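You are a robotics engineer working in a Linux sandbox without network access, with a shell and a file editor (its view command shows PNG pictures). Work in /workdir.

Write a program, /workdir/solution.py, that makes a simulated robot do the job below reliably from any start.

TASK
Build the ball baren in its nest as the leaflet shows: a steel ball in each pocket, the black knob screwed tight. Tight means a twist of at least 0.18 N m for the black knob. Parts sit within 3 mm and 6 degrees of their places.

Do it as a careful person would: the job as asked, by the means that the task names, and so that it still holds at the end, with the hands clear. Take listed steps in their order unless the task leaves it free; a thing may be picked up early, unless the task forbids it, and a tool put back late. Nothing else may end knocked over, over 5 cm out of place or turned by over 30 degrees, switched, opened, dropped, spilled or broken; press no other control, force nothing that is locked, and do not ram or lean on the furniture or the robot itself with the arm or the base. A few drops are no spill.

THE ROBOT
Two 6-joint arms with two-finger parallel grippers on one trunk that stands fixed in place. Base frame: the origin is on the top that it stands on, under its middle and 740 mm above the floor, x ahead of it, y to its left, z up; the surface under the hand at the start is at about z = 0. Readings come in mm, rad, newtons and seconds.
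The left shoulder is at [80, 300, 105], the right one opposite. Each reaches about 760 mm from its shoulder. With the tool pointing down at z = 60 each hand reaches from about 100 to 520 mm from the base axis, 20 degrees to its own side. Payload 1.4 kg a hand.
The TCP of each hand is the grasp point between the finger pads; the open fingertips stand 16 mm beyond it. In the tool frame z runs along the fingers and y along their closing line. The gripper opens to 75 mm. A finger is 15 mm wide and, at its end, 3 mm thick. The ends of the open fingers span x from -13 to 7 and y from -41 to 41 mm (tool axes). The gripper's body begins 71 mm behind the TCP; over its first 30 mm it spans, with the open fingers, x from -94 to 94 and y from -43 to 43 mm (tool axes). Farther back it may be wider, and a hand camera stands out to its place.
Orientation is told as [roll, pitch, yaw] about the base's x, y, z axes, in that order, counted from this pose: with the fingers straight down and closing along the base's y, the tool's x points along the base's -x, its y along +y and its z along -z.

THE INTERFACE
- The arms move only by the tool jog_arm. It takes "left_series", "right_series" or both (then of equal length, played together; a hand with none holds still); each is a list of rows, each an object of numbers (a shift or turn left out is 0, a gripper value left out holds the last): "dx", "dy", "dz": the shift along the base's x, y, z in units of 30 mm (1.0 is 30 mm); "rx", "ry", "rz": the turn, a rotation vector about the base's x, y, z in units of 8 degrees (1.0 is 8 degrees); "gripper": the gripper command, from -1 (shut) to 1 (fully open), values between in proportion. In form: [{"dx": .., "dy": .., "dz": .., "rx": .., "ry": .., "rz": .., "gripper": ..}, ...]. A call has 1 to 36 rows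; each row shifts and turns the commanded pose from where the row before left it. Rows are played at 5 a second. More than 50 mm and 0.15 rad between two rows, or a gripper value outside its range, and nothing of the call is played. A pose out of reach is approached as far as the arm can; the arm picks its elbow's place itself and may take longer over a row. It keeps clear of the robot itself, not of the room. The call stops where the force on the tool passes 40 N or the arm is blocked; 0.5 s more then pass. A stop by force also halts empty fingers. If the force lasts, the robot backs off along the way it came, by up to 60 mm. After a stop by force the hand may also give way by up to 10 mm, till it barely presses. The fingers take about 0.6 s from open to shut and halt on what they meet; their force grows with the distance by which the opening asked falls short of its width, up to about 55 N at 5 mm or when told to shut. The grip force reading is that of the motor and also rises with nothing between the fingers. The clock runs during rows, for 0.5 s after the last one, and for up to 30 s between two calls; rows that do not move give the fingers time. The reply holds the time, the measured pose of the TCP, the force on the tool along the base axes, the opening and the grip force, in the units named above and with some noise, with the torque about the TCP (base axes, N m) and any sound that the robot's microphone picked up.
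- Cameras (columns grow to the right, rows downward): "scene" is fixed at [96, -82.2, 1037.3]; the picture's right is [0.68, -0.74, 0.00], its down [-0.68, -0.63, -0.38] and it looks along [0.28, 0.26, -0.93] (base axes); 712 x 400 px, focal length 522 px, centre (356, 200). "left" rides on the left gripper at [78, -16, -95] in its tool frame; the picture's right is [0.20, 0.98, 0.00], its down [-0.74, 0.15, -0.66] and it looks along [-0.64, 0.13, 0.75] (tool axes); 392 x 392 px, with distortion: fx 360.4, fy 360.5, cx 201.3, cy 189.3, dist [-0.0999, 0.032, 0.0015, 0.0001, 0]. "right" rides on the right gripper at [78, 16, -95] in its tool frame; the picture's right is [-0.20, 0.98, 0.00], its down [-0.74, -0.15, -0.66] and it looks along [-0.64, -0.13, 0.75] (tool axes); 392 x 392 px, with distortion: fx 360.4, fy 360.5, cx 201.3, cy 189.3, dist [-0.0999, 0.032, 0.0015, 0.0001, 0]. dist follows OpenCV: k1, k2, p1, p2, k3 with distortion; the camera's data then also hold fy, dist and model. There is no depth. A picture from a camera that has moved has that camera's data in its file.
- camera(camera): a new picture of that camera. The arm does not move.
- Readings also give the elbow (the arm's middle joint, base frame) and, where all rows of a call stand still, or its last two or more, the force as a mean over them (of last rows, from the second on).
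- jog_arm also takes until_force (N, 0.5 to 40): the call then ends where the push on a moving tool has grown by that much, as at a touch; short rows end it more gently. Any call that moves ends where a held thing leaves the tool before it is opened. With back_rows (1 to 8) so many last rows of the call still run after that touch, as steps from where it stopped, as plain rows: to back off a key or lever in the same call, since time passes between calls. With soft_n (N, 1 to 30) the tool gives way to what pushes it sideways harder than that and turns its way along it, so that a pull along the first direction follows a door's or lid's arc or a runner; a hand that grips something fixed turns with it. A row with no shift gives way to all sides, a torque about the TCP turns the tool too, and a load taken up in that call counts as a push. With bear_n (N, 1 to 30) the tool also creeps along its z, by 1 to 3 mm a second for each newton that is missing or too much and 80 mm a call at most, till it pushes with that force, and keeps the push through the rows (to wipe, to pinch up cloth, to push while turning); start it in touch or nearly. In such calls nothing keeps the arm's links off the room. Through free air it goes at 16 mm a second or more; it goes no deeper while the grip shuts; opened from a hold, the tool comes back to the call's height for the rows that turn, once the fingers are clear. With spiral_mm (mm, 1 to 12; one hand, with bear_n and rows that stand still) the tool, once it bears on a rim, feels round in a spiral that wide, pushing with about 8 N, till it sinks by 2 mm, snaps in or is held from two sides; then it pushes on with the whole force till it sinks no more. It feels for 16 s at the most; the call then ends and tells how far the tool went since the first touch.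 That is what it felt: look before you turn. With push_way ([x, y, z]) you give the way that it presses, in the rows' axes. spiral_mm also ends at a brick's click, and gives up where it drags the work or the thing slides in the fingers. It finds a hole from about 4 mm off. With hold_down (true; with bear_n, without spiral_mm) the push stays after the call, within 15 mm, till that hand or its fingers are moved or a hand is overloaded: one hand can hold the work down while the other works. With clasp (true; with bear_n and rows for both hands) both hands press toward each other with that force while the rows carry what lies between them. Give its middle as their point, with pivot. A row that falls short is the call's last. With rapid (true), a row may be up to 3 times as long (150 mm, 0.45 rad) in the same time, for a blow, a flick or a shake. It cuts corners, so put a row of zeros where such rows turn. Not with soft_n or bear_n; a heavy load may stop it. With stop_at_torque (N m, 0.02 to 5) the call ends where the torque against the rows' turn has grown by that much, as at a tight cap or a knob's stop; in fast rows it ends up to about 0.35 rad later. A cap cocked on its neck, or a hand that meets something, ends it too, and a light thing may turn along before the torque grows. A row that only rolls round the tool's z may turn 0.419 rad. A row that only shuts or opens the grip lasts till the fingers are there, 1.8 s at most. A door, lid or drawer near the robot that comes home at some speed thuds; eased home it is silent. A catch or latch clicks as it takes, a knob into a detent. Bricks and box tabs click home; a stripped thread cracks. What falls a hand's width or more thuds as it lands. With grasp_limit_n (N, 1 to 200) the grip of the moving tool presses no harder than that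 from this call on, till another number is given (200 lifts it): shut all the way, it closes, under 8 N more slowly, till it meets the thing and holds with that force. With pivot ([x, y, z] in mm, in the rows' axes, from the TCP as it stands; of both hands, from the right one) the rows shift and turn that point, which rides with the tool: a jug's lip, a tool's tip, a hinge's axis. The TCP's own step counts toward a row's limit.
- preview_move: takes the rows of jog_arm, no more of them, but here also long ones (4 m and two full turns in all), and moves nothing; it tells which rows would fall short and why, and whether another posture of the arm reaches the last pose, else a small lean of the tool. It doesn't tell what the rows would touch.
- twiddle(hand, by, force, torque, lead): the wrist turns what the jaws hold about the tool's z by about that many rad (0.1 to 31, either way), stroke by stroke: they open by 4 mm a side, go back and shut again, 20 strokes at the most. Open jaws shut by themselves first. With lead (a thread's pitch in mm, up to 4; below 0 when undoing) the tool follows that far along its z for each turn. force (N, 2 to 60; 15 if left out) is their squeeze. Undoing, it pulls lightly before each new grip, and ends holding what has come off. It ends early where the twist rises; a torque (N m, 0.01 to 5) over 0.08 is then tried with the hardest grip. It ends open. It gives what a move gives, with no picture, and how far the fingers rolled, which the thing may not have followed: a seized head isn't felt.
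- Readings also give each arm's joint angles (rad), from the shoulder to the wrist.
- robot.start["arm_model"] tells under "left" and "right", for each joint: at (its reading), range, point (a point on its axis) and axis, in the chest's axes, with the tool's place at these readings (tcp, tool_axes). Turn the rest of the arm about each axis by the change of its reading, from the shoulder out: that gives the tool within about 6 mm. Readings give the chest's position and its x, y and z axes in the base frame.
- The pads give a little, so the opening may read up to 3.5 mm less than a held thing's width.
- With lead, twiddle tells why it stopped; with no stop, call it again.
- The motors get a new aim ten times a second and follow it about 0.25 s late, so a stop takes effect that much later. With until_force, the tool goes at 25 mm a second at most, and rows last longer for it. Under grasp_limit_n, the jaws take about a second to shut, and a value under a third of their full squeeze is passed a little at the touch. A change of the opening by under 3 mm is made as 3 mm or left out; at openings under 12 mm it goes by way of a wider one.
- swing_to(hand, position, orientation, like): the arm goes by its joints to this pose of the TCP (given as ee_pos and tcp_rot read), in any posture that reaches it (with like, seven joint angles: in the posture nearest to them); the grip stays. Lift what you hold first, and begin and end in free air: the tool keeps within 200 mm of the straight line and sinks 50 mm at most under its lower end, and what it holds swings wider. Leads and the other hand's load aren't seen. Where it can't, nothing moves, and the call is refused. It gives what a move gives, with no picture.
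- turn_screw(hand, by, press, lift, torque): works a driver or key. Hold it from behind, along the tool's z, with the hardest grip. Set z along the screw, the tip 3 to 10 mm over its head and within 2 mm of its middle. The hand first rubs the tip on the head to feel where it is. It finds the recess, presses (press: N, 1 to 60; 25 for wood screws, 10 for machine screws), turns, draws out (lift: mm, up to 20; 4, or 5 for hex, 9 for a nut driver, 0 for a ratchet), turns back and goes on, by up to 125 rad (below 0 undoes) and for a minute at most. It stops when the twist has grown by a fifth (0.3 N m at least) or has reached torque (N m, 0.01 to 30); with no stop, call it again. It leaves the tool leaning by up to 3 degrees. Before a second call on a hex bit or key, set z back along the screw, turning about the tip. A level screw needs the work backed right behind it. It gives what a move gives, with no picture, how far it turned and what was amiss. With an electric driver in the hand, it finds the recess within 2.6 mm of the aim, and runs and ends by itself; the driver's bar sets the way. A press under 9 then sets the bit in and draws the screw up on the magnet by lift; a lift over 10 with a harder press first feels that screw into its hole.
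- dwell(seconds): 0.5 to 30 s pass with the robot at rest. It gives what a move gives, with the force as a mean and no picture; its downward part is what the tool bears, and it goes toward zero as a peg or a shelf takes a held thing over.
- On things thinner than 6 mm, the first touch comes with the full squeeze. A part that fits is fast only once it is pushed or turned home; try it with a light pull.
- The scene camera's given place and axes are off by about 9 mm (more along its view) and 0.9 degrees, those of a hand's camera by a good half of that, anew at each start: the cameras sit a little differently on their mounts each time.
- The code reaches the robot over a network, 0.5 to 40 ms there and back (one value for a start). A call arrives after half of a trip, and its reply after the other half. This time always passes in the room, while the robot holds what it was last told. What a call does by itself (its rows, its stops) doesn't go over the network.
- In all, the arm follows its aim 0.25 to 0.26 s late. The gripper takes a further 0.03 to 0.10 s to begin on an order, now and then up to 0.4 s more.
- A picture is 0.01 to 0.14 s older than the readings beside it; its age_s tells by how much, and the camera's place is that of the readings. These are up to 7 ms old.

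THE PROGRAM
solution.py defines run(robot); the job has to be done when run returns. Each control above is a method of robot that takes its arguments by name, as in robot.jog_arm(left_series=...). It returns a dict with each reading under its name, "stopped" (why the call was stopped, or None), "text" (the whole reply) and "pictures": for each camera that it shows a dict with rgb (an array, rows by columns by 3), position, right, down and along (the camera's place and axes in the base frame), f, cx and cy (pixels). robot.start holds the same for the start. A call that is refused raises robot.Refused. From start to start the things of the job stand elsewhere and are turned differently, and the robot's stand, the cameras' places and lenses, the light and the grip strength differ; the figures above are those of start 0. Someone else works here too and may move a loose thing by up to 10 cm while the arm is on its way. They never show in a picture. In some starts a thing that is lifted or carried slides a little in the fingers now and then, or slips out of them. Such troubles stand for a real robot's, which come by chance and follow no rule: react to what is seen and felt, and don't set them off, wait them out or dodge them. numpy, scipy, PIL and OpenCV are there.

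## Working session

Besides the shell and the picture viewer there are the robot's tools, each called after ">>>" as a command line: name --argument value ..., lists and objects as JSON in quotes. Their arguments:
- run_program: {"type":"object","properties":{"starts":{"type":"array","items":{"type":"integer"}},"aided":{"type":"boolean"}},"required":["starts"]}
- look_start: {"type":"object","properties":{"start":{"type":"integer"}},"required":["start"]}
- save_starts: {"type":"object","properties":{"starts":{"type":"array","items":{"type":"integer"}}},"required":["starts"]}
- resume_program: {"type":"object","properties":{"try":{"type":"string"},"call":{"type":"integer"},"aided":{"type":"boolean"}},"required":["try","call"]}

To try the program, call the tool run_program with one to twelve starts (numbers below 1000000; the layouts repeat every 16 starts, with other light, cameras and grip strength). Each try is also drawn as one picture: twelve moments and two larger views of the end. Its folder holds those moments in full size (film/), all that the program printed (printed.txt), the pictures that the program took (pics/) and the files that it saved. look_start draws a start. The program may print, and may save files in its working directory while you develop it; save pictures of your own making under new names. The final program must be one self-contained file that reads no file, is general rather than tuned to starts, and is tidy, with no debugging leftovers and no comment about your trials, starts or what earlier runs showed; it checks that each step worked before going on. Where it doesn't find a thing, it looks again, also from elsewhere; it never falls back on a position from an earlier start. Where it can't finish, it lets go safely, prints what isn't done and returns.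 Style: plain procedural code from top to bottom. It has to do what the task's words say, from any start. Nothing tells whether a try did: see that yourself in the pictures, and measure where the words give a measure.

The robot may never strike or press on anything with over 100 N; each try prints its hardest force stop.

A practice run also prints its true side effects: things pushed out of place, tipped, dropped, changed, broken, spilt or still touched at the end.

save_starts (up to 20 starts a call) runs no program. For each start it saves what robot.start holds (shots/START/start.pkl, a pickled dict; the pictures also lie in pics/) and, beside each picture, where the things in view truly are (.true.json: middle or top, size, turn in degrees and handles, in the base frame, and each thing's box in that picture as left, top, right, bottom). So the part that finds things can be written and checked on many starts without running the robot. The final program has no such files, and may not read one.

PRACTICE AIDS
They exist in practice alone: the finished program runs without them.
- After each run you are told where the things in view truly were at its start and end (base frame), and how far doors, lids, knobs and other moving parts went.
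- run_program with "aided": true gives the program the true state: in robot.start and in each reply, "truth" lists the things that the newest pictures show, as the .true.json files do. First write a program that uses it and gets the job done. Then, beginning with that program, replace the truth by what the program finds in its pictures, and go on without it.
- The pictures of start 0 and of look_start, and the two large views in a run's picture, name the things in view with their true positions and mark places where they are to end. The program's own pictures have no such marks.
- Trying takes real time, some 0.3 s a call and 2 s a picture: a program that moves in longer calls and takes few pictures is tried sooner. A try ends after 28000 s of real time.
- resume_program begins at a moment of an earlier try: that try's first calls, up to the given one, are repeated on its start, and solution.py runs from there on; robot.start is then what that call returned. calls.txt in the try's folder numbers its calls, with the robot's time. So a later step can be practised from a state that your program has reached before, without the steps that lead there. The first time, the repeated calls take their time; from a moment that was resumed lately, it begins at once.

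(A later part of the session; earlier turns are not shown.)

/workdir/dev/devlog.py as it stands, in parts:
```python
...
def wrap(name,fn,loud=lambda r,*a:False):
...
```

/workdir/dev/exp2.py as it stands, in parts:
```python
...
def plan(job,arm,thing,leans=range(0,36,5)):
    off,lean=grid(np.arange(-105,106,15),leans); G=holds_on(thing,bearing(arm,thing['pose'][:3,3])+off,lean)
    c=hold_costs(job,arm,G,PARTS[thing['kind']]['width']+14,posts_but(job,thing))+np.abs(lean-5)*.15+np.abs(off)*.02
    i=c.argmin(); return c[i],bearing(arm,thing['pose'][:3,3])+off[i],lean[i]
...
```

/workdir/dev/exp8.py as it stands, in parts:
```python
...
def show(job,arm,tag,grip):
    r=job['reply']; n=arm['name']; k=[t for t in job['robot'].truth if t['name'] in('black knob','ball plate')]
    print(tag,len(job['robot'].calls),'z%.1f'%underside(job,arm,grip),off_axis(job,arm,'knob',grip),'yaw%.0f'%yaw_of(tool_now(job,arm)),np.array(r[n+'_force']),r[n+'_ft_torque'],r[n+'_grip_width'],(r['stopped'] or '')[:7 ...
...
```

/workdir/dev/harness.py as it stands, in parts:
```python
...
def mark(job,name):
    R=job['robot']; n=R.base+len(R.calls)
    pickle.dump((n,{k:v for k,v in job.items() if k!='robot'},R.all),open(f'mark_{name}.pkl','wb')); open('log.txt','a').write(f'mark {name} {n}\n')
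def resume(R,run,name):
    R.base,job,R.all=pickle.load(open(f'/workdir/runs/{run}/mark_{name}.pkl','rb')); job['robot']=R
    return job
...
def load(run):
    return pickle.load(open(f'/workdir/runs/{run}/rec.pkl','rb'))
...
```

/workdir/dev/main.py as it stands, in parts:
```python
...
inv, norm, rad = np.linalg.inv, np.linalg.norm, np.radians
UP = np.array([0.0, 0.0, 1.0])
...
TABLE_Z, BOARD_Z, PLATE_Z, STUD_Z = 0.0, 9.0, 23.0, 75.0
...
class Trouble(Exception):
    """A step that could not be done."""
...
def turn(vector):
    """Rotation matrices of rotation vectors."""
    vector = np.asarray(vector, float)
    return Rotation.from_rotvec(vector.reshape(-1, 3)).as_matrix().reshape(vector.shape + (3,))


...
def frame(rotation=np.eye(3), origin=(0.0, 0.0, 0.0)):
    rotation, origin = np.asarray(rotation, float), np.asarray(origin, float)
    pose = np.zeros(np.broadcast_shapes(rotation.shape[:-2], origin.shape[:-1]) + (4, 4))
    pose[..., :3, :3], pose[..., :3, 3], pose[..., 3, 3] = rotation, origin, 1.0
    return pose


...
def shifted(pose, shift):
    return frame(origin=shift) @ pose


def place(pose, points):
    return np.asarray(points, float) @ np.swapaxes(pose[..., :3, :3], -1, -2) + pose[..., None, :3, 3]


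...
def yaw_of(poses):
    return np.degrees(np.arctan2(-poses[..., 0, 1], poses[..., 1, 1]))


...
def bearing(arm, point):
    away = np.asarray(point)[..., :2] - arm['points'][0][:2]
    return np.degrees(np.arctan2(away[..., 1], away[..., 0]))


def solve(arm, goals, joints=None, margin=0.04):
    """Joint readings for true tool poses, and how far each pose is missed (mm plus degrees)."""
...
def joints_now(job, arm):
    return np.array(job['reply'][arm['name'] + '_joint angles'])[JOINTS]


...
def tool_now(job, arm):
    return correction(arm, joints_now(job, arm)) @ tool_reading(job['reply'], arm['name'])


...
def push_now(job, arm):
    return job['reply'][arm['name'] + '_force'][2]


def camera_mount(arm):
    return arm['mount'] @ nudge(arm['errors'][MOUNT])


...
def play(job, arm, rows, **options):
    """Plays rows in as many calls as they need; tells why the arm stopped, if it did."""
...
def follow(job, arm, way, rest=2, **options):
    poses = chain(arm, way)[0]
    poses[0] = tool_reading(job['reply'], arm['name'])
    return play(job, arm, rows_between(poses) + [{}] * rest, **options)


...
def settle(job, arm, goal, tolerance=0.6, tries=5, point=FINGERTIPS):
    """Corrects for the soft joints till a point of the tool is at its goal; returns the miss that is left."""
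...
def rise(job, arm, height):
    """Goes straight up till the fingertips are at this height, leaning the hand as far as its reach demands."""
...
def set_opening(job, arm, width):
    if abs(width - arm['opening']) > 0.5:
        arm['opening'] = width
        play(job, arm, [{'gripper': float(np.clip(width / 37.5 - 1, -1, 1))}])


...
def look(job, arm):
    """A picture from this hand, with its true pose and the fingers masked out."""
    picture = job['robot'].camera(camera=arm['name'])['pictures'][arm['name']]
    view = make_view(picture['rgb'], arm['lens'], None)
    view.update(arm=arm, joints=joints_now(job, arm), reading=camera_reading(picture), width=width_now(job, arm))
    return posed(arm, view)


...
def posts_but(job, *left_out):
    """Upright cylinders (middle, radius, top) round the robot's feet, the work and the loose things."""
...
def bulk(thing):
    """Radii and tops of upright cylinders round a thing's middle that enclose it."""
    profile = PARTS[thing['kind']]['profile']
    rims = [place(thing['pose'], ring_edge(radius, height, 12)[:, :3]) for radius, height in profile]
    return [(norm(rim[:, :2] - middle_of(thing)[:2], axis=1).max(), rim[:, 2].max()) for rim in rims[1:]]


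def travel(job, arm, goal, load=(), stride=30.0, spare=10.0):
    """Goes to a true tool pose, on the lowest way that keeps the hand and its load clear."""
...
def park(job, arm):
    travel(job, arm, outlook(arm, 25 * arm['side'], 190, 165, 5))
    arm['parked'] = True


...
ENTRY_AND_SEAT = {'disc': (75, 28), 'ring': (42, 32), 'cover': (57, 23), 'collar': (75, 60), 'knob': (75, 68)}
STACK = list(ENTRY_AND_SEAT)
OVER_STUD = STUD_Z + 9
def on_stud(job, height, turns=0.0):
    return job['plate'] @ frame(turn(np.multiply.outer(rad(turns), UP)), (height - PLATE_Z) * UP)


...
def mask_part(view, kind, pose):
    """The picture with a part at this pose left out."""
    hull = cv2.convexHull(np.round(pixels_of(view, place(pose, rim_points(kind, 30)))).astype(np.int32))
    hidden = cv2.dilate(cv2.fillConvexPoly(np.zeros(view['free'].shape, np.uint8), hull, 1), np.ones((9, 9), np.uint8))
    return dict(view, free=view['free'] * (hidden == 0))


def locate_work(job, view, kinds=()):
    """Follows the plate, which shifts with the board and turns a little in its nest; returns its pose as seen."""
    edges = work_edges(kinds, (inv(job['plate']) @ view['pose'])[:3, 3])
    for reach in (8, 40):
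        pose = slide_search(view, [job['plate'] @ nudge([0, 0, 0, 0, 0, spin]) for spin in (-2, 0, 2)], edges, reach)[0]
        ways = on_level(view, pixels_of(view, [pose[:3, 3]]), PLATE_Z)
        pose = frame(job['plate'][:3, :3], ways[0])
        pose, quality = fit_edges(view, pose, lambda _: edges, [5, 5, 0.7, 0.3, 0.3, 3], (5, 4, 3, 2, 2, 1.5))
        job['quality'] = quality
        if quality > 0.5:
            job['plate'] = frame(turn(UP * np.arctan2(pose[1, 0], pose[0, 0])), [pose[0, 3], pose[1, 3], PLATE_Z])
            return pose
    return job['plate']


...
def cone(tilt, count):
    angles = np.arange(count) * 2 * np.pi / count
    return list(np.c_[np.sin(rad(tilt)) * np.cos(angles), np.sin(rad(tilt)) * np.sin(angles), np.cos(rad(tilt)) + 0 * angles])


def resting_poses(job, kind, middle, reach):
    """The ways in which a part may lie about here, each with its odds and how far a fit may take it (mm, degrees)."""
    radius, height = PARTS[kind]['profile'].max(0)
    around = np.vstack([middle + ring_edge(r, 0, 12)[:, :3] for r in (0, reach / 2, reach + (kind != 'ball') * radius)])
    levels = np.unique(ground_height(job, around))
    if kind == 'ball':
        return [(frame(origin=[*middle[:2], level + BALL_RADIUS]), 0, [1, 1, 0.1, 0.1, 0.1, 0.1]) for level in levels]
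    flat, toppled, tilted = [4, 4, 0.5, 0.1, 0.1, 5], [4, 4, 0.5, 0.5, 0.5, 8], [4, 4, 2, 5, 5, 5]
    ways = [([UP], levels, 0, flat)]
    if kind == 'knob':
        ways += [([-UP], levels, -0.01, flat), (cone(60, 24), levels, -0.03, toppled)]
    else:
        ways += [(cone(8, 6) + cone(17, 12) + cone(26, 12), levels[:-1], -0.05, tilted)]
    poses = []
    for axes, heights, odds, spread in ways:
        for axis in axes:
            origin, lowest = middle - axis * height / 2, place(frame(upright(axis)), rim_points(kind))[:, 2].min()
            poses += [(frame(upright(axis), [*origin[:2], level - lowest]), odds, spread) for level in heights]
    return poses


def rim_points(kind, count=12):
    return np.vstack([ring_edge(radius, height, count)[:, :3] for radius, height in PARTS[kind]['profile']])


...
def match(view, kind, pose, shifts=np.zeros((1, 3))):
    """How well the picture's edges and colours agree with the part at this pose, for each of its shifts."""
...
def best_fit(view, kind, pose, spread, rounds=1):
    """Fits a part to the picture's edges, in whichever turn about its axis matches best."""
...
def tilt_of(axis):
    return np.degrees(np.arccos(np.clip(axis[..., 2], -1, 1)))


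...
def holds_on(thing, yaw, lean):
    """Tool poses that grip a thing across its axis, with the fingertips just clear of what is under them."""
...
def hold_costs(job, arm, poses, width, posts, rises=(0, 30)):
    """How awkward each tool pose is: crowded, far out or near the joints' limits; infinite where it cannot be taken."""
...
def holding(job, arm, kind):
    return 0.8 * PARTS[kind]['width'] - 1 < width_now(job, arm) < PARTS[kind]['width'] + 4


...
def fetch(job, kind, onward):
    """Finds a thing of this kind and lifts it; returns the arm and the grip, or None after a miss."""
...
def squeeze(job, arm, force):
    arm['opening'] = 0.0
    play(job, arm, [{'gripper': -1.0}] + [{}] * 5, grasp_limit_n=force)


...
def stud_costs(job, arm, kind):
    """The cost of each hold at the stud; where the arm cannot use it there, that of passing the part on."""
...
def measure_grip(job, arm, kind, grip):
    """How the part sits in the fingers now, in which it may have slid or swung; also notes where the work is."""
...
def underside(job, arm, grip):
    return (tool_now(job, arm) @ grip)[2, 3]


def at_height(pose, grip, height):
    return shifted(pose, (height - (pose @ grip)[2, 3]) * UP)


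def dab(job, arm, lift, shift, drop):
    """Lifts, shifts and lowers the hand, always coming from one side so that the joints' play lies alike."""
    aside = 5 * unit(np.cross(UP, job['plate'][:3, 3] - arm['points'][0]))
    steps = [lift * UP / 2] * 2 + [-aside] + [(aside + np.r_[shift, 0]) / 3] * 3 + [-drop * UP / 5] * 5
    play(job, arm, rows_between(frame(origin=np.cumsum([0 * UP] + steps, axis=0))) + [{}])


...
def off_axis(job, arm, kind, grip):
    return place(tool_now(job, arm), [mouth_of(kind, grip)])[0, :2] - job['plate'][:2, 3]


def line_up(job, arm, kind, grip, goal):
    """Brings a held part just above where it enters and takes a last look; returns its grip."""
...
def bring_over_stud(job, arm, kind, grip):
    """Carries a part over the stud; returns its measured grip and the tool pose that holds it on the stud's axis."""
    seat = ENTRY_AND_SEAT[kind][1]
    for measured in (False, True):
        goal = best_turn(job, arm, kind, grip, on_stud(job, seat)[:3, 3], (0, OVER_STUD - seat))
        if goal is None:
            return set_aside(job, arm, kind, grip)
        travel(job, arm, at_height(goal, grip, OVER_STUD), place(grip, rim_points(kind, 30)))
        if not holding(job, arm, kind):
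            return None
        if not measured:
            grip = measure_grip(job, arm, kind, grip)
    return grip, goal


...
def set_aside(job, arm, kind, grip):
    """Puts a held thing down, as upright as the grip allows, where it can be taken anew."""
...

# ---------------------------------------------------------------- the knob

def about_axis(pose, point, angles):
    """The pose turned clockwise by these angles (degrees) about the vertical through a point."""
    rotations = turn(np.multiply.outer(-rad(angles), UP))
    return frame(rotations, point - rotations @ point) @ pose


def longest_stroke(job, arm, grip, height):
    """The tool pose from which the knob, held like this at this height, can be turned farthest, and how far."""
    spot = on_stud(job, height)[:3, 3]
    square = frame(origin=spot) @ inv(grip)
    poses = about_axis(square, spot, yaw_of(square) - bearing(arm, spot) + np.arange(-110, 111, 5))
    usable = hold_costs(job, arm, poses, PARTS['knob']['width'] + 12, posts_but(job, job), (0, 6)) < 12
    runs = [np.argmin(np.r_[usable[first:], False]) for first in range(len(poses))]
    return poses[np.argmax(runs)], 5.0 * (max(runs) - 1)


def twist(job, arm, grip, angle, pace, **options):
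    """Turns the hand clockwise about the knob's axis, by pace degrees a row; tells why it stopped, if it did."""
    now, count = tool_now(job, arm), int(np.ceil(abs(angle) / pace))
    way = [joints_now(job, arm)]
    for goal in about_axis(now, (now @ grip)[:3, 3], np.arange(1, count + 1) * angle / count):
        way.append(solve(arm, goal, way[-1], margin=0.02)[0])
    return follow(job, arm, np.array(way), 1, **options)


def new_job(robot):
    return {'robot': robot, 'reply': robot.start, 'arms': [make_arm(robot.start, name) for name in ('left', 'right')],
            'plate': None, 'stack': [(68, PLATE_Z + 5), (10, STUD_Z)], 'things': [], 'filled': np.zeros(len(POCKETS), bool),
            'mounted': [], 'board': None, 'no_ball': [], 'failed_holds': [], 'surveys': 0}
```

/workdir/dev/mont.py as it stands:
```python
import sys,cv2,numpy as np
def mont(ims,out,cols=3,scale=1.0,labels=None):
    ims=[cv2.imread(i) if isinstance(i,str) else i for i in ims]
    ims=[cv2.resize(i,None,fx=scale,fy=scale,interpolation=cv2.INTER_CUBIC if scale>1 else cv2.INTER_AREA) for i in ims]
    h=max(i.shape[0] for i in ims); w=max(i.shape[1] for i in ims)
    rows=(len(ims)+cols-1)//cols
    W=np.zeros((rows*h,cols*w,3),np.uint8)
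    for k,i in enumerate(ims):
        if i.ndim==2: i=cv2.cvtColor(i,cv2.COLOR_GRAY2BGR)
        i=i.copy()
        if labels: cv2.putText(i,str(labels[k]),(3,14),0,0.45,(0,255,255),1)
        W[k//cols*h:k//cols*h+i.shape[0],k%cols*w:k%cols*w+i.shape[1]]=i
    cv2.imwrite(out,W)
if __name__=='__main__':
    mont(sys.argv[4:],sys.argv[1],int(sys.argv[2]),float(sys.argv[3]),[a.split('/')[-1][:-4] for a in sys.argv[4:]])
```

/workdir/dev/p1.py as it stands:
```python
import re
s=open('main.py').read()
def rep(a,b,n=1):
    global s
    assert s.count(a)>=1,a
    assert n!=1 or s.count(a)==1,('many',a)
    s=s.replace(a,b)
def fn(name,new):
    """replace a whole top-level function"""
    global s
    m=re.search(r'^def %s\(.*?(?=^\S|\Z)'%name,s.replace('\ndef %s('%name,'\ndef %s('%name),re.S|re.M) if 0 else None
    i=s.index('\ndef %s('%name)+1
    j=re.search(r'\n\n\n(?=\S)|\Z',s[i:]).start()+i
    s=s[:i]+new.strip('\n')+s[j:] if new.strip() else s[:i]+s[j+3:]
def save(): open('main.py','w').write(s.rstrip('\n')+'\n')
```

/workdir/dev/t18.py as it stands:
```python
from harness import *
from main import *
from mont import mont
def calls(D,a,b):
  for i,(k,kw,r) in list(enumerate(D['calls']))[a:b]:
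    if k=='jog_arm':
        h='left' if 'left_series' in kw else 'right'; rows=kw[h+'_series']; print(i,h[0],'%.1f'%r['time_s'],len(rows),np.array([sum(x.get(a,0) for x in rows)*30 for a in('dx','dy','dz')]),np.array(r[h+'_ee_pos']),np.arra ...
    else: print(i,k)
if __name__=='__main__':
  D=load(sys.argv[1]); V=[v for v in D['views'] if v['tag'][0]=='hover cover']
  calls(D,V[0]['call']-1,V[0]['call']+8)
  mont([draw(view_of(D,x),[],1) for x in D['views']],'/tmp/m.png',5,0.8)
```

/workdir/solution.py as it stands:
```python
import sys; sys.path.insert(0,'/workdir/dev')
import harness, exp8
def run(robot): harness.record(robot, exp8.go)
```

View /tmp/m.png

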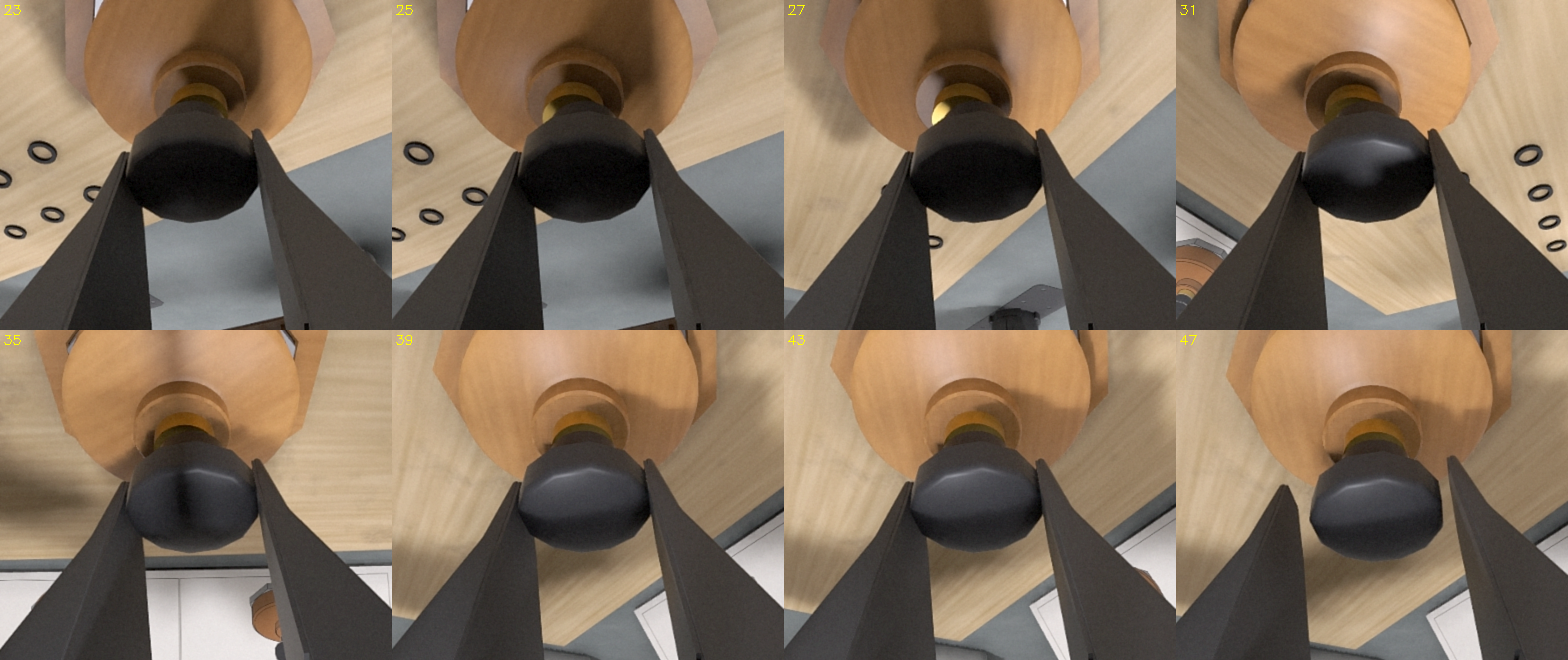

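```bash
cd /workdir/dev; cat > e.py <<'E'
from p1 import *
fn('twist','''
def twist(job, arm, grip, angle, pace, shift=0 * UP, **options):
    """Turns the hand clockwise about the knob's axis, by pace degrees a row; tells why it stopped, if it did."""
    now, count = tool_now(job, arm), int(np.ceil(abs(angle) / pace))
    pivot = (now @ grip)[:3, 3] + WRIST_LAG * np.sign(angle) * now[:3, 1]
    way = [joints_now(job, arm)]
    for goal in shifted(about_axis(now, pivot, np.arange(1, count + 1) * angle / count), shift):
        way.append(solve(arm, goal, way[-1], margin=0.02)[0])
    return follow(job, arm, np.array(way), 1, **options)


def sight_knob(job, arm, guess):
    """The knob's pose on the stud, from a picture between the open fingers."""
    view = look(job, arm)
    locate_work(job, mask_part(view, 'knob', guess), job['mounted'])
    flat = shifted(guess, (job['plate'][:3, 3] - guess[:3, 3]) * [1, 1, 0])
    rises = np.multiply.outer(np.arange(-4, 4.1, 0.5), UP)
    return best_fit(view, 'knob', shifted(flat, rises[match(view, 'knob', flat, rises).argmax()]), [0.3, 0.3, 2, 0.3, 0.3, 8], 2)
''')
rep('''def about_axis(''','''WRIST_LAG = 2.5


def about_axis(''')
save()
E
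python e.py
cat > exp9.py <<'E'
from devlog import *
from exp8 import show
def go(R):
    job=resume(R,'022_start17','started'); job['reply']=R.start; kind='knob'
    arm=job['arms'][1]; grip=pickle.load(open('/workdir/runs/022_start17/grip.pkl','rb'))
    knob=tool_now(job,arm)@grip; knob=frame(turn(UP*np.arctan2(knob[1,0],knob[0,0])),on_stud(job,74)[:3,3])
    for i in range(16):
        s,knob=sight_knob(job,arm,knob)
        t=[t for t in R.truth if t['name'] in('black knob','ball plate','baren work board')]
        print(i,'s%.2f'%s,knob[:3,3],'spin %.0f'%(np.degrees(np.arctan2(knob[1,0],knob[0,0]))%30),[(x['centre'],x['yaw'],x['tilt']) for x in t])
        thing={'kind':'knob','pose':knob}
        b=bearing(arm,knob[:3,3]); spin=np.degrees(np.arctan2(knob[1,0],knob[0,0])); yaw=spin+30*np.floor((b+105-spin)/30)
        hold=holds_on(thing,yaw,8.); grip=inv(hold)@knob
        back=(yaw_of(tool_now(job,arm))-yaw+180)%360-180
        back=back if back<30 else back-360
        twist(job,arm,inv(tool_now(job,arm))@knob,back,8.4)
        s,knob=sight_knob(job,arm,knob); hold=knob@inv(grip); hold=shifted(hold,0*UP)
        hold=holds_on({'kind':'knob','pose':knob},yaw,8.); grip=inv(hold)@knob
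        m=settle(job,arm,hold,1.0,3); squeeze(job,arm,30); show(job,arm,'grip %.1f'%m,grip)
        span=yaw-b+100; span=30*(span//30)
        st=twist(job,arm,grip,span,5,-WRIST_LAG*tool_now(job,arm)[:3,1],stop_at_torque=0.12); show(job,arm,'turn',grip)
        knob=frame(turn(UP*rad(yaw_of(tool_now(job,arm)))),knob[:3,3])
        if st: 
            mark(job,'snug'); pickle.dump(grip,open('grip.pkl','wb'))
            for j in range(8):
                twist(job,arm,grip,3,3); M.look(job,arm); show(job,arm,'L',grip)
                if job['reply']['right_ft_torque'][2]>.4: break
            break
        set_opening(job,arm,57)
E
sed -i 's/exp8/exp9/g' ../solution.py
```

```text
(no output)
```

>>> resume_program --try "022_start17" --call 657 --aided true

```text
start 17: the program ran to its end; ended at 1416 s after 111 calls; force stops 0; side effects: bb knob is still touched; picture: runs/023_start17/film.png
truly, at the start (base frame, mm): steel ball middle [218.0, 153.0, 17.0], turned -54.0 degrees; steel ball middle [174.0, 159.0, 8.0], turned -88.0 degrees; steel ball middle [202.0, 246.0, 17.0], turned -178.0 degrees; steel ball middle [240.0, 259.0, 17.0], turned -90.0 degrees; steel ball middle [403.0, 255.0, 17.0], turned -77.0 degrees; steel ball middle [326.0, 306.0, 17.0], turned 152.0 degrees; steel ball middle [318.0, 266.0, 17.0], turned -73.0 degrees; steel ball middle [293.0, 352.0, 8.0], turned 15.0 degrees; white thrust disc middle [373.0, 118.0, 16.0], turned 88.0 degrees; red cushion ring middle [470.0, 279.0, 12.0], turned 78.0 degrees; beech cover middle [399.0, -222.0, 28.0], turned 94.0 degrees; brass collar middle [167.0, 16.0, 4.0], turned -179.0 degrees; black knob middle [294.0, -151.0, 25.0], turned -90.0 degrees; yellow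 t-shirt middle [422.0, -497.0, 35.0], its own corners (two of the hem, then the upper outer ends) [[345.0, -504.0, 5.0], [417.0, -495.0, 6.0], [473.0, -598.0, 5.0], [368.0, -422.0, 5.0]], the middle of its top edge [508.0, -521.0, 9.0], 21% lying open; washing tub middle [420.0, -510.0, 43.0], turned -90.0 degrees; baren work board middle [325.0, -10.0, 10.0], turned -90.0 degrees
truly, at the end (base frame, mm): beech cover middle [299.0, -11.0, 42.0], turned 120.0 degrees; brass collar middle [300.0, -10.0, 64.0], turned 64.0 degrees; black knob middle [300.0, -11.0, 83.0], turned 172.0 degrees; ball plate middle [300.0, -11.0, 44.0], turned -92.0 degrees; baren work board middle [325.0, -11.0, 10.0], turned -90.0 degrees; ball baren leaflet middle [591.0, -21.0, 133.0], turned -91.0 degrees
0, -11.0, 10.0], -90.0, 0)]
grip 0.7 52 z70.6 [0.3 1.1] yaw135 [4.  2.1 0.8] [-0.11, 0.11, -0.06] 42.8  
turn 54 z70.6 [0.8 0.3] yaw-44 [4.9 4.5 1.6] [-0.08, 0.15, 0.06] 42.8  
6 s1.01 [296.7 -12.5  71.1] spin 15 [([300.0, -11.0, 86.0], -118.0, 0), ([300.0, -11.0, 44.0], -91.0, 0), ([325.0, -11.0, 10.0], -90.0, 0)]
grip 0.6 62 z71.6 [1.1 0.8] yaw135 [-3.9 -4.  -0.6] [0.0, -0.04, -0.06] 42.8  
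turn 64 z72.0 [ 2.4 -1.2] yaw-44 [5.4 5.4 7.3] [-0.3, 0.16, 0.04] 42.8  
7 s1.01 [296.8 -12.6  69.9] spin 17 [([300.0, -11.0, 85.0], 63.0, 0), ([300.0, -11.0, 44.0], -91.0, 0), ([325.0, -11.0, 10.0], -90.0, 0)]
grip 0.7 71 z70.2 [1.  0.6] yaw138 [-4.4 -4.3  0.7] [0.03, -0.13, -0.05] 42.8  
turn 73 z70.1 [ 1.5 -0.2] yaw-42 [ 1.7 -0.8  3.8] [-0.15, 0.14, 0.03] 42.8  
8 s1.00 [296.8 -12.8  69.2] spin 18 [([300.0, -11.0, 85.0], -116.0, 0), ([300.0, -11.0, 44.0], -92.0, 0), ([325.0, -11.0, 10.0], -90.0, 0)]
grip 0.9 80 z69.7 [0.7 1.4] yaw137 [-5.  -5.1 -0.3] [0.11, -0.16, -0.05] 42.8  
turn 82 z69.6 [ 2.4 -0.1] yaw-42 [-1.9 -4.2 -0.8] [-0.03, 0.1, 0.09] 42.8  
9 s1.01 [297.  -12.4  68.5] spin 19 [([300.0, -11.0, 84.0], 65.0, 0), ([300.0, -11.0, 44.0], -92.0, 0), ([325.0, -11.0, 10.0], -90.0, 0)]
grip 1.8 90 z65.5 [0.3 0.4] yaw139 [ 0.2 -0.2 -0.7] [-0.02, -0.02, -0.01] 42.8  
turn 92 z65.5 [ 1.9 -0.7] yaw-40 [ 0.9 -0.9 -3.4] [0.02, 0.01, 0.08] 42.8  
10 s1.01 [296.7 -12.3  68.4] spin 20 [([300.0, -11.0, 83.0], -114.0, 0), ([300.0, -11.0, 44.0], -92.0, 0), ([325.0, -11.0, 10.0], -90.0, 0)]
grip 1.2 100 z68.3 [0.2 1.4] yaw140 [2.2 1.4 2.9] [-0.01, 0.02, -0.04] 42.8  
758 play stopped in row 14 (right hand): the torque grew by the amount asked; the co
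turn 101 z68.7 [2.  1.5] yaw77 [-1.  -0.5  0.4] [-0.02, 0.06, -0.14] 42.8 stopped in row 14 (right hand): the torque grew by the amount asked; t 
L 103 z68.8 [2.9 0.8] yaw76 [1.7 1.6 0.6] [-0.07, 0.14, 0.26] 42.8  [([300.0, -11.0, 83.0], -177.0, 0), ([300.0, -11.0, 44.0], -92.0, 0)]
L 105 z68.8 [3.  0.8] yaw73 [4.4 4.4 4.5] [0.09, 0.22, 0.26] 42.8  [([300.0, -11.0, 83.0], -180.0, 0), ([300.0, -11.0, 44.0], -92.0, 0)]
L 107 z68.6 [3.  1.2] yaw71 [-0.6 -3.1 -1.7] [0.1, 0.28, 0.32] 42.8  [([300.0, -11.0, 83.0], 177.0, 0), ([300.0, -11.0, 44.0], -92.0, 0)]
L 109 z68.5 [3.4 0.8] yaw68 [-0.2 -1.7 -0.2] [0.09, 0.27, 0.31] 42.8  [([300.0, -11.0, 83.0], 175.0, 0), ([300.0, -11.0, 44.0], -92.0, 0)]
L 111 z68.7 [3.1 1.1] yaw65 [5.8 2.9 3.3] [0.14, 0.3, 0.44] 42.8  [([300.0, -11.0, 83.0], 172.0, 0), ([300.0, -11.0, 44.0], -92.0, 0)]
cpu 6 s
```

```bash
cd /workdir/dev; python - <<'E'
from t18 import *
D=load('023_start17')
print(D['calls'][100][2]['text'])
E
cat ../runs/023_start17/printed.txt | cut -c1-150 | head -20; grep mark ../runs/023_start17/log.txt
cat > exp10.py <<'E'
from devlog import *
def go(R):
    job=resume(R,'023_start17','snug'); job['reply']=R.start; kind='knob'
    arm=job['arms'][1]; grip=pickle.load(open('/workdir/runs/023_start17/grip.pkl','rb'))
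    squeeze(job,arm,60)
    for j in range(26):
        twist(job,arm,grip,5,2.5); r=job['reply']; M.look(job,arm)
        print(j,'%.1f'%yaw_of(tool_now(job,arm)),r['right_ft_torque'][2],r['right_grip_width'],[t['yaw'] for t in R.truth if t['name'] in('black knob','ball plate','baren work board')],[x+str(r[x]) for x in r if 'sound' in x or 'hear' in x],r['stopped'] or '')
        if 'crack' in r['text']: print(r['text'][:300]); break
E
sed -i 's/exp9/exp10/g' ../solution.py
```

```text
time_s: 1411.4
left_ee_pos: [233.0, 384.0, 164.5]
left_tcp_rot: [0.026, -0.08, 0.475]
left_force: [-0.2, -0.5, 0.3]
left_ft_torque: [-0.03, 0.02, 0.01]
left_grip_width: 59.8
left_finger_force: 0.1
left_joint angles: [-0.436, -0.195, 0.0, 1.833, 1.426, 1.6, 0.038]
left_elbow: [31.9, 287.1, 364.0]
right_ee_pos: [305.1, -26.3, 98.6]
right_tcp_rot: [0.049, -0.089, 1.328]
right_force: [-1.0, -0.5, 0.4]
right_ft_torque: [-0.02, 0.06, -0.14]
right_grip_width: 42.8
right_finger_force: 28.6
right_joint angles: [0.857, 0.473, 0.0, 1.33, 1.281, 1.487, -0.471]
right_elbow: [152.1, -193.9, 340.0]
right joints allow a turn about the tool's z of: [2.618, -1.571]
chest position: [0.0, -0.0, 105.1]
chest axes: [[1.0, 0.0, 0.0], [0.0, 1.0, 0.0], [0.0, 0.0, 1.0]]
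stopped in row 14 (right hand): the torque grew by the amount asked; the commanded pose is now the measured one
0 s0.99 [297.3 -13.1  74.4] spin 10 [([300.0, -11.0, 89.0], 175.0, 0), ([300.0, -11.0, 44.0], -90.0, 0), ([326.0, -11.0, 10.0], -90.0, 0)]
grip 1.5 7 z73.8 [0.5 1.2] yaw130 [4.1 4.7 6.5] [-0.21, 0.28, 0.0] 42.5  
turn 8 z74.0 [ 4.9 -1.6] yaw-19 [5.8 4.9 3.5] [-0.28, 0.02, 0.09] 42.5  
1 s0.93 [297.6 -13.1  74.4] spin 10 [([300.0, -11.0, 89.0], 26.0, 0), ([300.0, -11.0, 44.0], -91.0, 0), ([326.0, -11.0, 10.0], -90.0, 0)]
grip 0.9 15 z74.5 [0.7 1. ] yaw130 [ 0.2 -1.9  0.7] [0.02, 0.0, -0.08] 42.8  
turn 16 z75.0 [ 2.  -0.3] yaw-19 [5.2 4.6 3.4] [-0.11, 0.11, 0.1] 42.8  
2 s0.95 [296.8 -12.1  73.5] spin 13 [([300.0, -11.0, 88.0], -122.0, 0), ([300.0, -11.0, 44.0], -91.0, 0), ([325.0, -11.0, 10.0], -90.0, 0)]
grip 1.3 24 z72.5 [0.9 0.6] yaw132 [-2.  -2.9 -0.6] [-0.02, -0.02, 0.0] 42.8  
turn 26 z72.6 [ 0.9 -0.7] yaw-47 [ 0.5 -0.3  1.2] [-0.18, 0.11, 0.09] 42.8  
3 s0.99 [296.8 -12.8  72.7] spin 13 [([300.0, -11.0, 88.0], 59.0, 0), ([300.0, -11.0, 44.0], -91.0, 0), ([325.0, -11.0, 10.0], -90.0, 0)]
grip 2.1 34 z74.7 [1.5 0.2] yaw132 [0.2 1.4 0.6] [-0.03, -0.04, -0.08] 42.8  
turn 36 z74.5 [ 1.4 -1.5] yaw-47 [ 1.9  0.  -0.2] [-0.12, 0.08, 0.09] 42.8  
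4 s1.01 [296.5 -12.7  71.8] spin 13 [([300.0, -11.0, 87.0], -120.0, 0), ([300.0, -11.0, 44.0], -91.0, 0), ([325.0, -11.0, 10.0], -90.0, 0)]
grip 0.9 43 z71.4 [0.  0.9] yaw133 [-2.7 -4.2 -0.4] [0.03, -0.03, -0.03] 42.8  
turn 45 z71.5 [ 0.7 -1.1] yaw-45 [4.1 3.6 7.5] [-0.29, 0.2, 0.12] 42.8  
5 s0.99 [296.9 -13.   71.2] spin 15 [([300.0, -11.0, 87.0], 61.0, 0), ([300.0, -11.0, 44.0], -91.0, 0), ([325.0, -11.0, 10.0], -90.0, 0)]
grip 0.7 52 z70.6 [0.3 1.1] yaw135 [4.  2.1 0.8] [-0.11, 0.11, -0.06] 42.8  
turn 54 z70.6 [0.8 0.3] yaw-44 [4.9 4.5 1.6] [-0.08, 0.15, 0.06] 42.8  
6 s1.01 [296.7 -12.5  71.1] spin 15 [([300.0, -11.0, 86.0], -118.0, 0), ([300.0, -11.0, 44.0], -91.0, 0), ([325.0, -11.0, 10.0], -90.0, 0)]
grip 0.6 62 z71.6 [1.1 0.8] yaw135 [-3.9 -4.  -0.6] [0.0, -0.04, -0.06] 42.8  
mark snug 758
```

>>> resume_program --try "023_start17" --call 758 --aided true

```text
start 17: the program ran to its end; ended at 1445 s after 53 calls; force stops 0; side effects: bb knob is still touched; bb board is still touched; picture: runs/024_start17/film.png
truly, at the start (base frame, mm): steel ball middle [218.0, 153.0, 17.0], turned -54.0 degrees; steel ball middle [174.0, 159.0, 8.0], turned -88.0 degrees; steel ball middle [202.0, 246.0, 17.0], turned -178.0 degrees; steel ball middle [240.0, 259.0, 17.0], turned -90.0 degrees; steel ball middle [403.0, 255.0, 17.0], turned -77.0 degrees; steel ball middle [326.0, 306.0, 17.0], turned 152.0 degrees; steel ball middle [318.0, 266.0, 17.0], turned -73.0 degrees; steel ball middle [293.0, 352.0, 8.0], turned 15.0 degrees; white thrust disc middle [373.0, 118.0, 16.0], turned 88.0 degrees; red cushion ring middle [470.0, 279.0, 12.0], turned 78.0 degrees; beech cover middle [399.0, -222.0, 28.0], turned 94.0 degrees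; brass collar middle [167.0, 16.0, 4.0], turned -179.0 degrees; black knob middle [294.0, -151.0, 25.0], turned -90.0 degrees; yellow t-shirt middle [422.0, -497.0, 35.0], its own corners (two of the hem, then the upper outer ends) [[345.0, -504.0, 5.0], [417.0, -495.0, 6.0], [473.0, -598.0, 5.0], [368.0, -422.0, 5.0]], the middle of its top edge [508.0, -521.0, 9.0], 21% lying open; washing tub middle [420.0, -510.0, 43.0], turned -90.0 degrees; baren work board middle [325.0, -10.0, 10.0], turned -90.0 degrees
truly, at the end (base frame, mm): beech cover middle [288.0, -10.0, 41.0], turned 105.0 degrees; brass collar middle [289.0, -9.0, 64.0], turned 49.0 degrees; black knob middle [288.0, -9.0, 83.0], turned 92.0 degrees; ball plate middle [288.0, -9.0, 44.0], turned -106.0 degrees; baren work board middle [313.0, -15.0, 10.0], turned -104.0 degrees; ball baren leaflet middle [597.0, -25.0, 133.0], turned -92.0 degrees
0 74.3 0.23 42.8 [-179.0, -92.0, -90.0] [] 
1 70.0 0.32 42.8 [176.0, -92.0, -90.0] [] 
2 65.7 0.43 42.8 [172.0, -92.0, -90.0] [] 
3 61.4 0.5 42.8 [168.0, -92.0, -90.0] [] 
4 56.7 0.68 42.8 [164.0, -92.0, -90.0] [] 
5 52.8 0.82 42.8 [160.0, -92.0, -90.0] [] 
6 48.6 0.92 42.8 [156.0, -92.0, -90.0] [] 
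7 44.2 1.04 42.8 [151.0, -92.0, -90.0] [] 
8 40.0 1.18 42.8 [147.0, -92.0, -90.0] [] 
9 35.8 1.32 42.8 [143.0, -92.0, -90.0] [] 
10 31.5 1.48 42.8 [139.0, -92.0, -90.0] [] 
11 27.5 1.61 42.8 [135.0, -92.0, -90.0] [] 
12 23.1 1.68 42.8 [131.0, -94.0, -92.0] [] 
13 18.6 1.83 42.8 [127.0, -94.0, -92.0] [] 
14 12.5 1.6 42.8 [121.0, -98.0, -96.0] [] 
15 6.8 1.5 42.8 [115.0, -103.0, -101.0] [] 
16 4.4 2.03 42.8 [113.0, -103.0, -101.0] [] 
17 -0.3 2.01 42.8 [109.0, -106.0, -104.0] [] 
18 -4.2 2.16 42.8 [105.0, -106.0, -104.0] [] 
19 -8.5 2.33 42.8 [101.0, -106.0, -104.0] [] 
20 -13.5 2.32 42.8 [98.0, -106.0, -104.0] [] 
21 -21.4 1.82 42.5 [98.0, -106.0, -104.0] [] 
22 -22.7 2.48 42.5 [97.0, -106.0, -104.0] [] 
23 -28.1 2.38 42.8 [95.0, -106.0, -104.0] [] 
24 -32.1 2.53 42.8 [93.0, -106.0, -104.0] [] 
25 -38.5 2.33 42.8 [92.0, -106.0, -104.0] [] 
cpu 1 s
```

```bash
cd /workdir/dev; cat > e.py <<'E'
from p1 import *
i=s.index('# ---------------------------------------------------------------- the knob')
import p1
p1.s=s[:i]+'''# ---------------------------------------------------------------- the knob

WRIST_LAG = 2.5
TIGHT = 0.6


def about_axis(pose, point, angles):
    """The pose turned clockwise by these angles (degrees) about the vertical through a point."""
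    rotations = turn(np.multiply.outer(-rad(angles), UP))
    return frame(rotations, point - rotations @ point) @ pose


def longest_stroke(job, arm, grip, height):
    """The tool pose from which the knob, held like this at this height, can be turned farthest, and how far."""
    spot = on_stud(job, height)[:3, 3]
    square = frame(origin=spot) @ inv(grip)
    poses = about_axis(square, spot, yaw_of(square) - bearing(arm, spot) + np.arange(-105, 106, 5))
    usable = hold_costs(job, arm, poses, 66, posts_but(job, job), (0, 6)) < 12
    runs = [np.argmin(np.r_[usable[first:], False]) for first in range(len(poses))]
    return poses[np.argmax(runs)], 5.0 * (max(runs) - 1)


def twist(job, arm, grip, angle, pace, shift=0 * UP, **options):
    """Turns the hand clockwise about the knob's axis, by pace degrees a row; tells why it stopped, if it did."""
    now, count = tool_now(job, arm), int(np.ceil(abs(angle) / pace))
    pivot = (now @ grip)[:3, 3] + WRIST_LAG * np.sign(angle) * now[:3, 1]
    way = [joints_now(job, arm)]
    for goal in shifted(about_axis(now, pivot, np.arange(1, count + 1) * angle / count), shift):
        way.append(solve(arm, goal, way[-1], margin=0.02)[0])
    return follow(job, arm, np.array(way), 1, **options)


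def head_start(job, arm):
    """The shift that makes up for the wrist's trailing at the start of a clockwise turn."""
    return -WRIST_LAG * tool_now(job, arm)[:3, 1]


def off_tip(job, arm, grip):
    """How far the knob that rests on the stud's tip is from its middle."""
    eye, knob = ((tool_now(job, arm) @ pose)[:3, 3] for pose in (camera_mount(arm), grip))
    return (eye + (knob - eye) * (STUD_Z - 0.3 - eye[2]) / (knob[2] - eye[2]) - job['plate'][:3, 3]) * [1, 1, 0]


def cover_in_sight(job, arm, grip, lifts):
    """Where the cover under the held knob is, in the camera's axes."""
    view = mask_part(look(job, arm), 'knob', tool_now(job, arm) @ grip)
    fits = [best_fit(view, 'cover', on_stud(job, ENTRY_AND_SEAT['cover'][1] + lift), [3, 3, 3, 1, 1, 1], 3) for lift in lifts]
    return (inv(view['pose']) @ max(fits, key=lambda fit: fit[0])[1])[:3, 3]


def thread_holds(job, arm, grip):
    """Pulls lightly on the knob and sees whether the work comes along."""
    before, low, pull = cover_in_sight(job, arm, grip, [0]), underside(job, arm, grip), 0.0
    while underside(job, arm, grip) < low + 2.5 and pull < 16:
        step = 3.0 if push_now(job, arm) > 4 else 1.5
        play(job, arm, [{'dz': step / 30}, {}])
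        pull += step
    lift = underside(job, arm, grip) - low
    slip = norm(cover_in_sight(job, arm, grip, [0, lift]) - before)
    job['pull'] = (lift, slip, pull)
    play(job, arm, [{'dz': -pull / 90}] * 3 + [{}])
    return lift > 2 and slip < 0.45 * lift


def start_thread(job, arm, grip):
    """Turns the knob on the stud's tip, steering it to the middle, till the thread takes; tells whether it did."""
    goal, span = longest_stroke(job, arm, grip, STUD_Z)
    if span < 72:
        return False
    travel(job, arm, at_height(goal, grip, OVER_STUD), place(grip, rim_points('knob', 30)))
    grip = line_up(job, arm, 'knob', grip, goal)
    dab(job, arm, 0, -off_axis(job, arm, 'knob', grip), underside(job, arm, grip) - STUD_Z + 4)
    turned = 0
    for aim in (0, 1.2, -1.2, 0, 2, -2, 0.6, -0.6):
        if turned + 36 > span:
            twist(job, arm, grip, -turned, 8)
            turned = 0
        for step in range(3):
            if not holding(job, arm, 'knob'):
                return False
            grip = measure_grip(job, arm, 'knob', grip)
            steer = aim * tool_now(job, arm)[:3, 0] * [1, 1, 0] - off_tip(job, arm, grip)
            job.setdefault('steer', []).append((steer, push_now(job, arm)))
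            press = np.clip((push_now(job, arm) - 8) / 4, -1.5, 1.5) * UP
            twist(job, arm, grip, 12, 4, 0.8 * steer + press + head_start(job, arm) * (turned == 0))
            turned += 12
        if thread_holds(job, arm, grip):
            return True
    twist(job, arm, grip, -turned, 8)
    return False


def sight_knob(job, arm, guess):
    """The knob's pose on the stud, from a picture between the open fingers; None if it is not there."""
    view = look(job, arm)
    locate_work(job, mask_part(view, 'knob', guess), STACK[:-1])
    flat = shifted(guess, (job['plate'][:3, 3] - guess[:3, 3]) * [1, 1, 0])
    rises = np.multiply.outer(np.arange(-4, 4.1, 0.5), UP)
    start = shifted(flat, rises[match(view, 'knob', flat, rises).argmax()])
    score, pose = best_fit(view, 'knob', start, [0.3, 0.3, 2, 0.3, 0.3, 8], 2)
    return pose if score > 0.6 else None


def plan_stroke(job, knob):
    """The arm, its grip on two flats of the knob and the angle through which it can then turn it."""
    plans = []
    for arm, lean in ((arm, lean) for arm in job['arms'] for lean in (6.0, 13.0, 20.0)):
        square = holds_on({'kind': 'knob', 'pose': knob}, np.degrees(np.arctan2(knob[1, 0], knob[0, 0])), lean)
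        start, span = longest_stroke(job, arm, inv(square) @ knob, knob[2, 3])
        lost = (yaw_of(start) - yaw_of(square)) % 30
        hold = about_axis(start, start[:3, 3] + start[:3, :3] @ (inv(square) @ knob)[:3, 3], lost)
        plans.append((span - lean - 60 * arm['parked'], arm, inv(hold) @ knob, span - lost))
    return max(plans, key=lambda plan: plan[0])[1:]


def torque_now(job, arm):
    return job['reply'][arm['name'] + '_ft_torque'][2]


def stroke(job, arm, grip, span):
    """Turns the gripped knob, slowly once it resists; tells whether it has become tight."""
    first = yaw_of(tool_now(job, arm))
    if not twist(job, arm, grip, span, 6, head_start(job, arm) - UP, stop_at_torque=0.25):
        return torque_now(job, arm) > TIGHT
    for _ in range(10):
        if (first - yaw_of(tool_now(job, arm)) + 20) % 360 > span + 20:
            return False
        twist(job, arm, grip, 4, 2)
        if torque_now(job, arm) > TIGHT:
            return True
    return False


def screw_down(job, knob):
    """Turns the knob stroke by stroke till it is tight on the collar."""
    for _ in range(60):
        arm, grip, span = plan_stroke(job, knob)
        set_opening(job, arm, 66)
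        travel(job, arm, knob @ inv(grip))
        seen = sight_knob(job, arm, knob)
        if seen is None:
            return False
        knob = shifted(knob, seen[:3, 3] - knob[:3, 3])
        settle(job, arm, knob @ inv(grip), 1.0, 3)
        squeeze(job, arm, 30)
        first = yaw_of(tool_now(job, arm))
        tight = stroke(job, arm, grip, span)
        knob = about_axis(knob, knob[:3, 3], first - yaw_of(tool_now(job, arm)))
        job['torque'] = torque_now(job, arm)
        set_opening(job, arm, 66)
        if tight and knob[2, 3] < ENTRY_AND_SEAT['knob'][1] + 2.5:
            return True
    return False


def fit_knob(job):
    """Starts the knob on the stud's thread and screws it tight."""
    for _ in range(12):
        taken = fetch(job, 'knob', lambda arm: stud_costs(job, arm, 'knob'))
        over = None if taken is None else bring_over_stud(job, taken[0], 'knob', taken[1])
        if over is None:
            continue
        arm, grip = taken[0], over[0]
        if start_thread(job, arm, grip):
            knob = frame(turn(rad(yaw_of(tool_now(job, arm))) * UP), on_stud(job, STUD_Z - 1)[:3, 3])
            job['stack'] += bulk({'kind': 'knob', 'pose': knob})
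            set_opening(job, arm, 66)
            if screw_down(job, knob):
                return job['mounted'].append('knob')
        elif holding(job, arm, 'knob'):
            rise(job, arm, OVER_STUD + 16)
            set_aside(job, arm, 'knob', grip)
    raise Trouble('the knob is not screwed tight')


'''+s[s.index('def new_job(robot):'):]
rep('''        if quality > 0.5:
            job['plate']''','''        if quality > 0.4:
            job['plate']''')
rep('''        if goal is None:
            return set_aside''','''        if goal is None or kind == 'knob' and tilt_of(-goal[:3, 2]) > 22:
            return set_aside''')
rep("(cone(60, 24), levels, -0.03, toppled)","(cone(60, 24) + cone(90, 24), levels, -0.03, toppled)")
save()
E
python e.py
cat >> devlog.py <<'E'
def tk(job): return [(t['centre'],t['yaw'],t['tilt']) for t in job['robot'].truth or [] if t['name'] in('black knob','ball plate')]
wrap('thread_holds',lambda r,job,arm,g:'%s %s %s %s'%(r,np.array(job['pull']),' '.join('%s f%.0f'%(s[:2],f) for s,f in job.pop('steer',[])),tk(job)))
wrap('start_thread',lambda r,job,arm,g:'%s %s'%(arm['name'],r),lambda r,*a:not r)
wrap('sight_knob',lambda r,job,arm,g:'%s q%.2f %s'%(None if r is None else r[:3,3],job['quality'],tk(job)),lambda r,*a:r is None)
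wrap('stroke',lambda r,job,arm,g,s:'%s %.0f %s t%.2f f%s'%(arm['name'],s,r,torque_now(job,arm),job['reply'][arm['name']+'_force']),lambda r,*a:r)
E
cat > exp11.py <<'E'
from devlog import *
def go(R):
    job=resume(R,'021_start17','collar'); job['reply']=R.start
    M.fit_knob(job)
    for arm in job['arms']: park(job,arm)
E
sed -i 's/exp10/exp11/g' ../solution.py
```

```text
(no output)
```

>>> resume_program --try "021_start17" --call 610 --aided true

```text
start 17: the program ran to its end; ended at 1391 s after 126 calls; force stops 0; side effects: none; picture: runs/025_start17/film.png
truly, at the start (base frame, mm): steel ball middle [218.0, 153.0, 17.0], turned -54.0 degrees; steel ball middle [174.0, 159.0, 8.0], turned -88.0 degrees; steel ball middle [202.0, 246.0, 17.0], turned -178.0 degrees; steel ball middle [240.0, 259.0, 17.0], turned -90.0 degrees; steel ball middle [403.0, 255.0, 17.0], turned -77.0 degrees; steel ball middle [326.0, 306.0, 17.0], turned 152.0 degrees; steel ball middle [318.0, 266.0, 17.0], turned -73.0 degrees; steel ball middle [293.0, 352.0, 8.0], turned 15.0 degrees; white thrust disc middle [373.0, 118.0, 16.0], turned 88.0 degrees; red cushion ring middle [470.0, 279.0, 12.0], turned 78.0 degrees; beech cover middle [399.0, -222.0, 28.0], turned 94.0 degrees; brass collar middle [167.0, 16.0, 4.0], turned -179.0 degrees; black knob middle [294.0, -151.0, 25.0], turned -90.0 degrees; yellow t-shirt middle [422.0, -497.0, 35.0], its own corners (two of the hem, then the upper outer ends) [[345.0, -504.0, 5.0], [417.0, -495.0, 6.0], [473.0, -598.0, 5.0], [368.0, -422.0, 5.0]], the middle of its top edge [508.0, -521.0, 9.0], 21% lying open; washing tub middle [420.0, -510.0, 43.0], turned -90.0 degrees; baren work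 board middle [325.0, -10.0, 10.0], turned -90.0 degrees
truly, at the end (base frame, mm): beech cover middle [299.0, -11.0, 41.0], turned 120.0 degrees; black knob middle [300.0, -11.0, 83.0], turned -68.0 degrees; yellow t-shirt middle [422.0, -497.0, 35.0], its own corners (two of the hem, then the upper outer ends) [[345.0, -504.0, 5.0], [417.0, -495.0, 6.0], [473.0, -598.0, 5.0], [368.0, -422.0, 5.0]], the middle of its top edge [508.0, -521.0, 9.0], 21% lying open; washing tub middle [420.0, -510.0, 43.0], turned -90.0 degrees; ball plate middle [300.0, -11.0, 44.0], turned -92.0 degrees; baren work board middle [325.0, -11.0, 10.0], turned -90.0 degrees
728 play stopped in row 30 (right hand): the torque grew by the amount asked; the co
732 stroke right 181 True t0.64 f[4.1, 2.1, 0.9]
cpu 11 s
```

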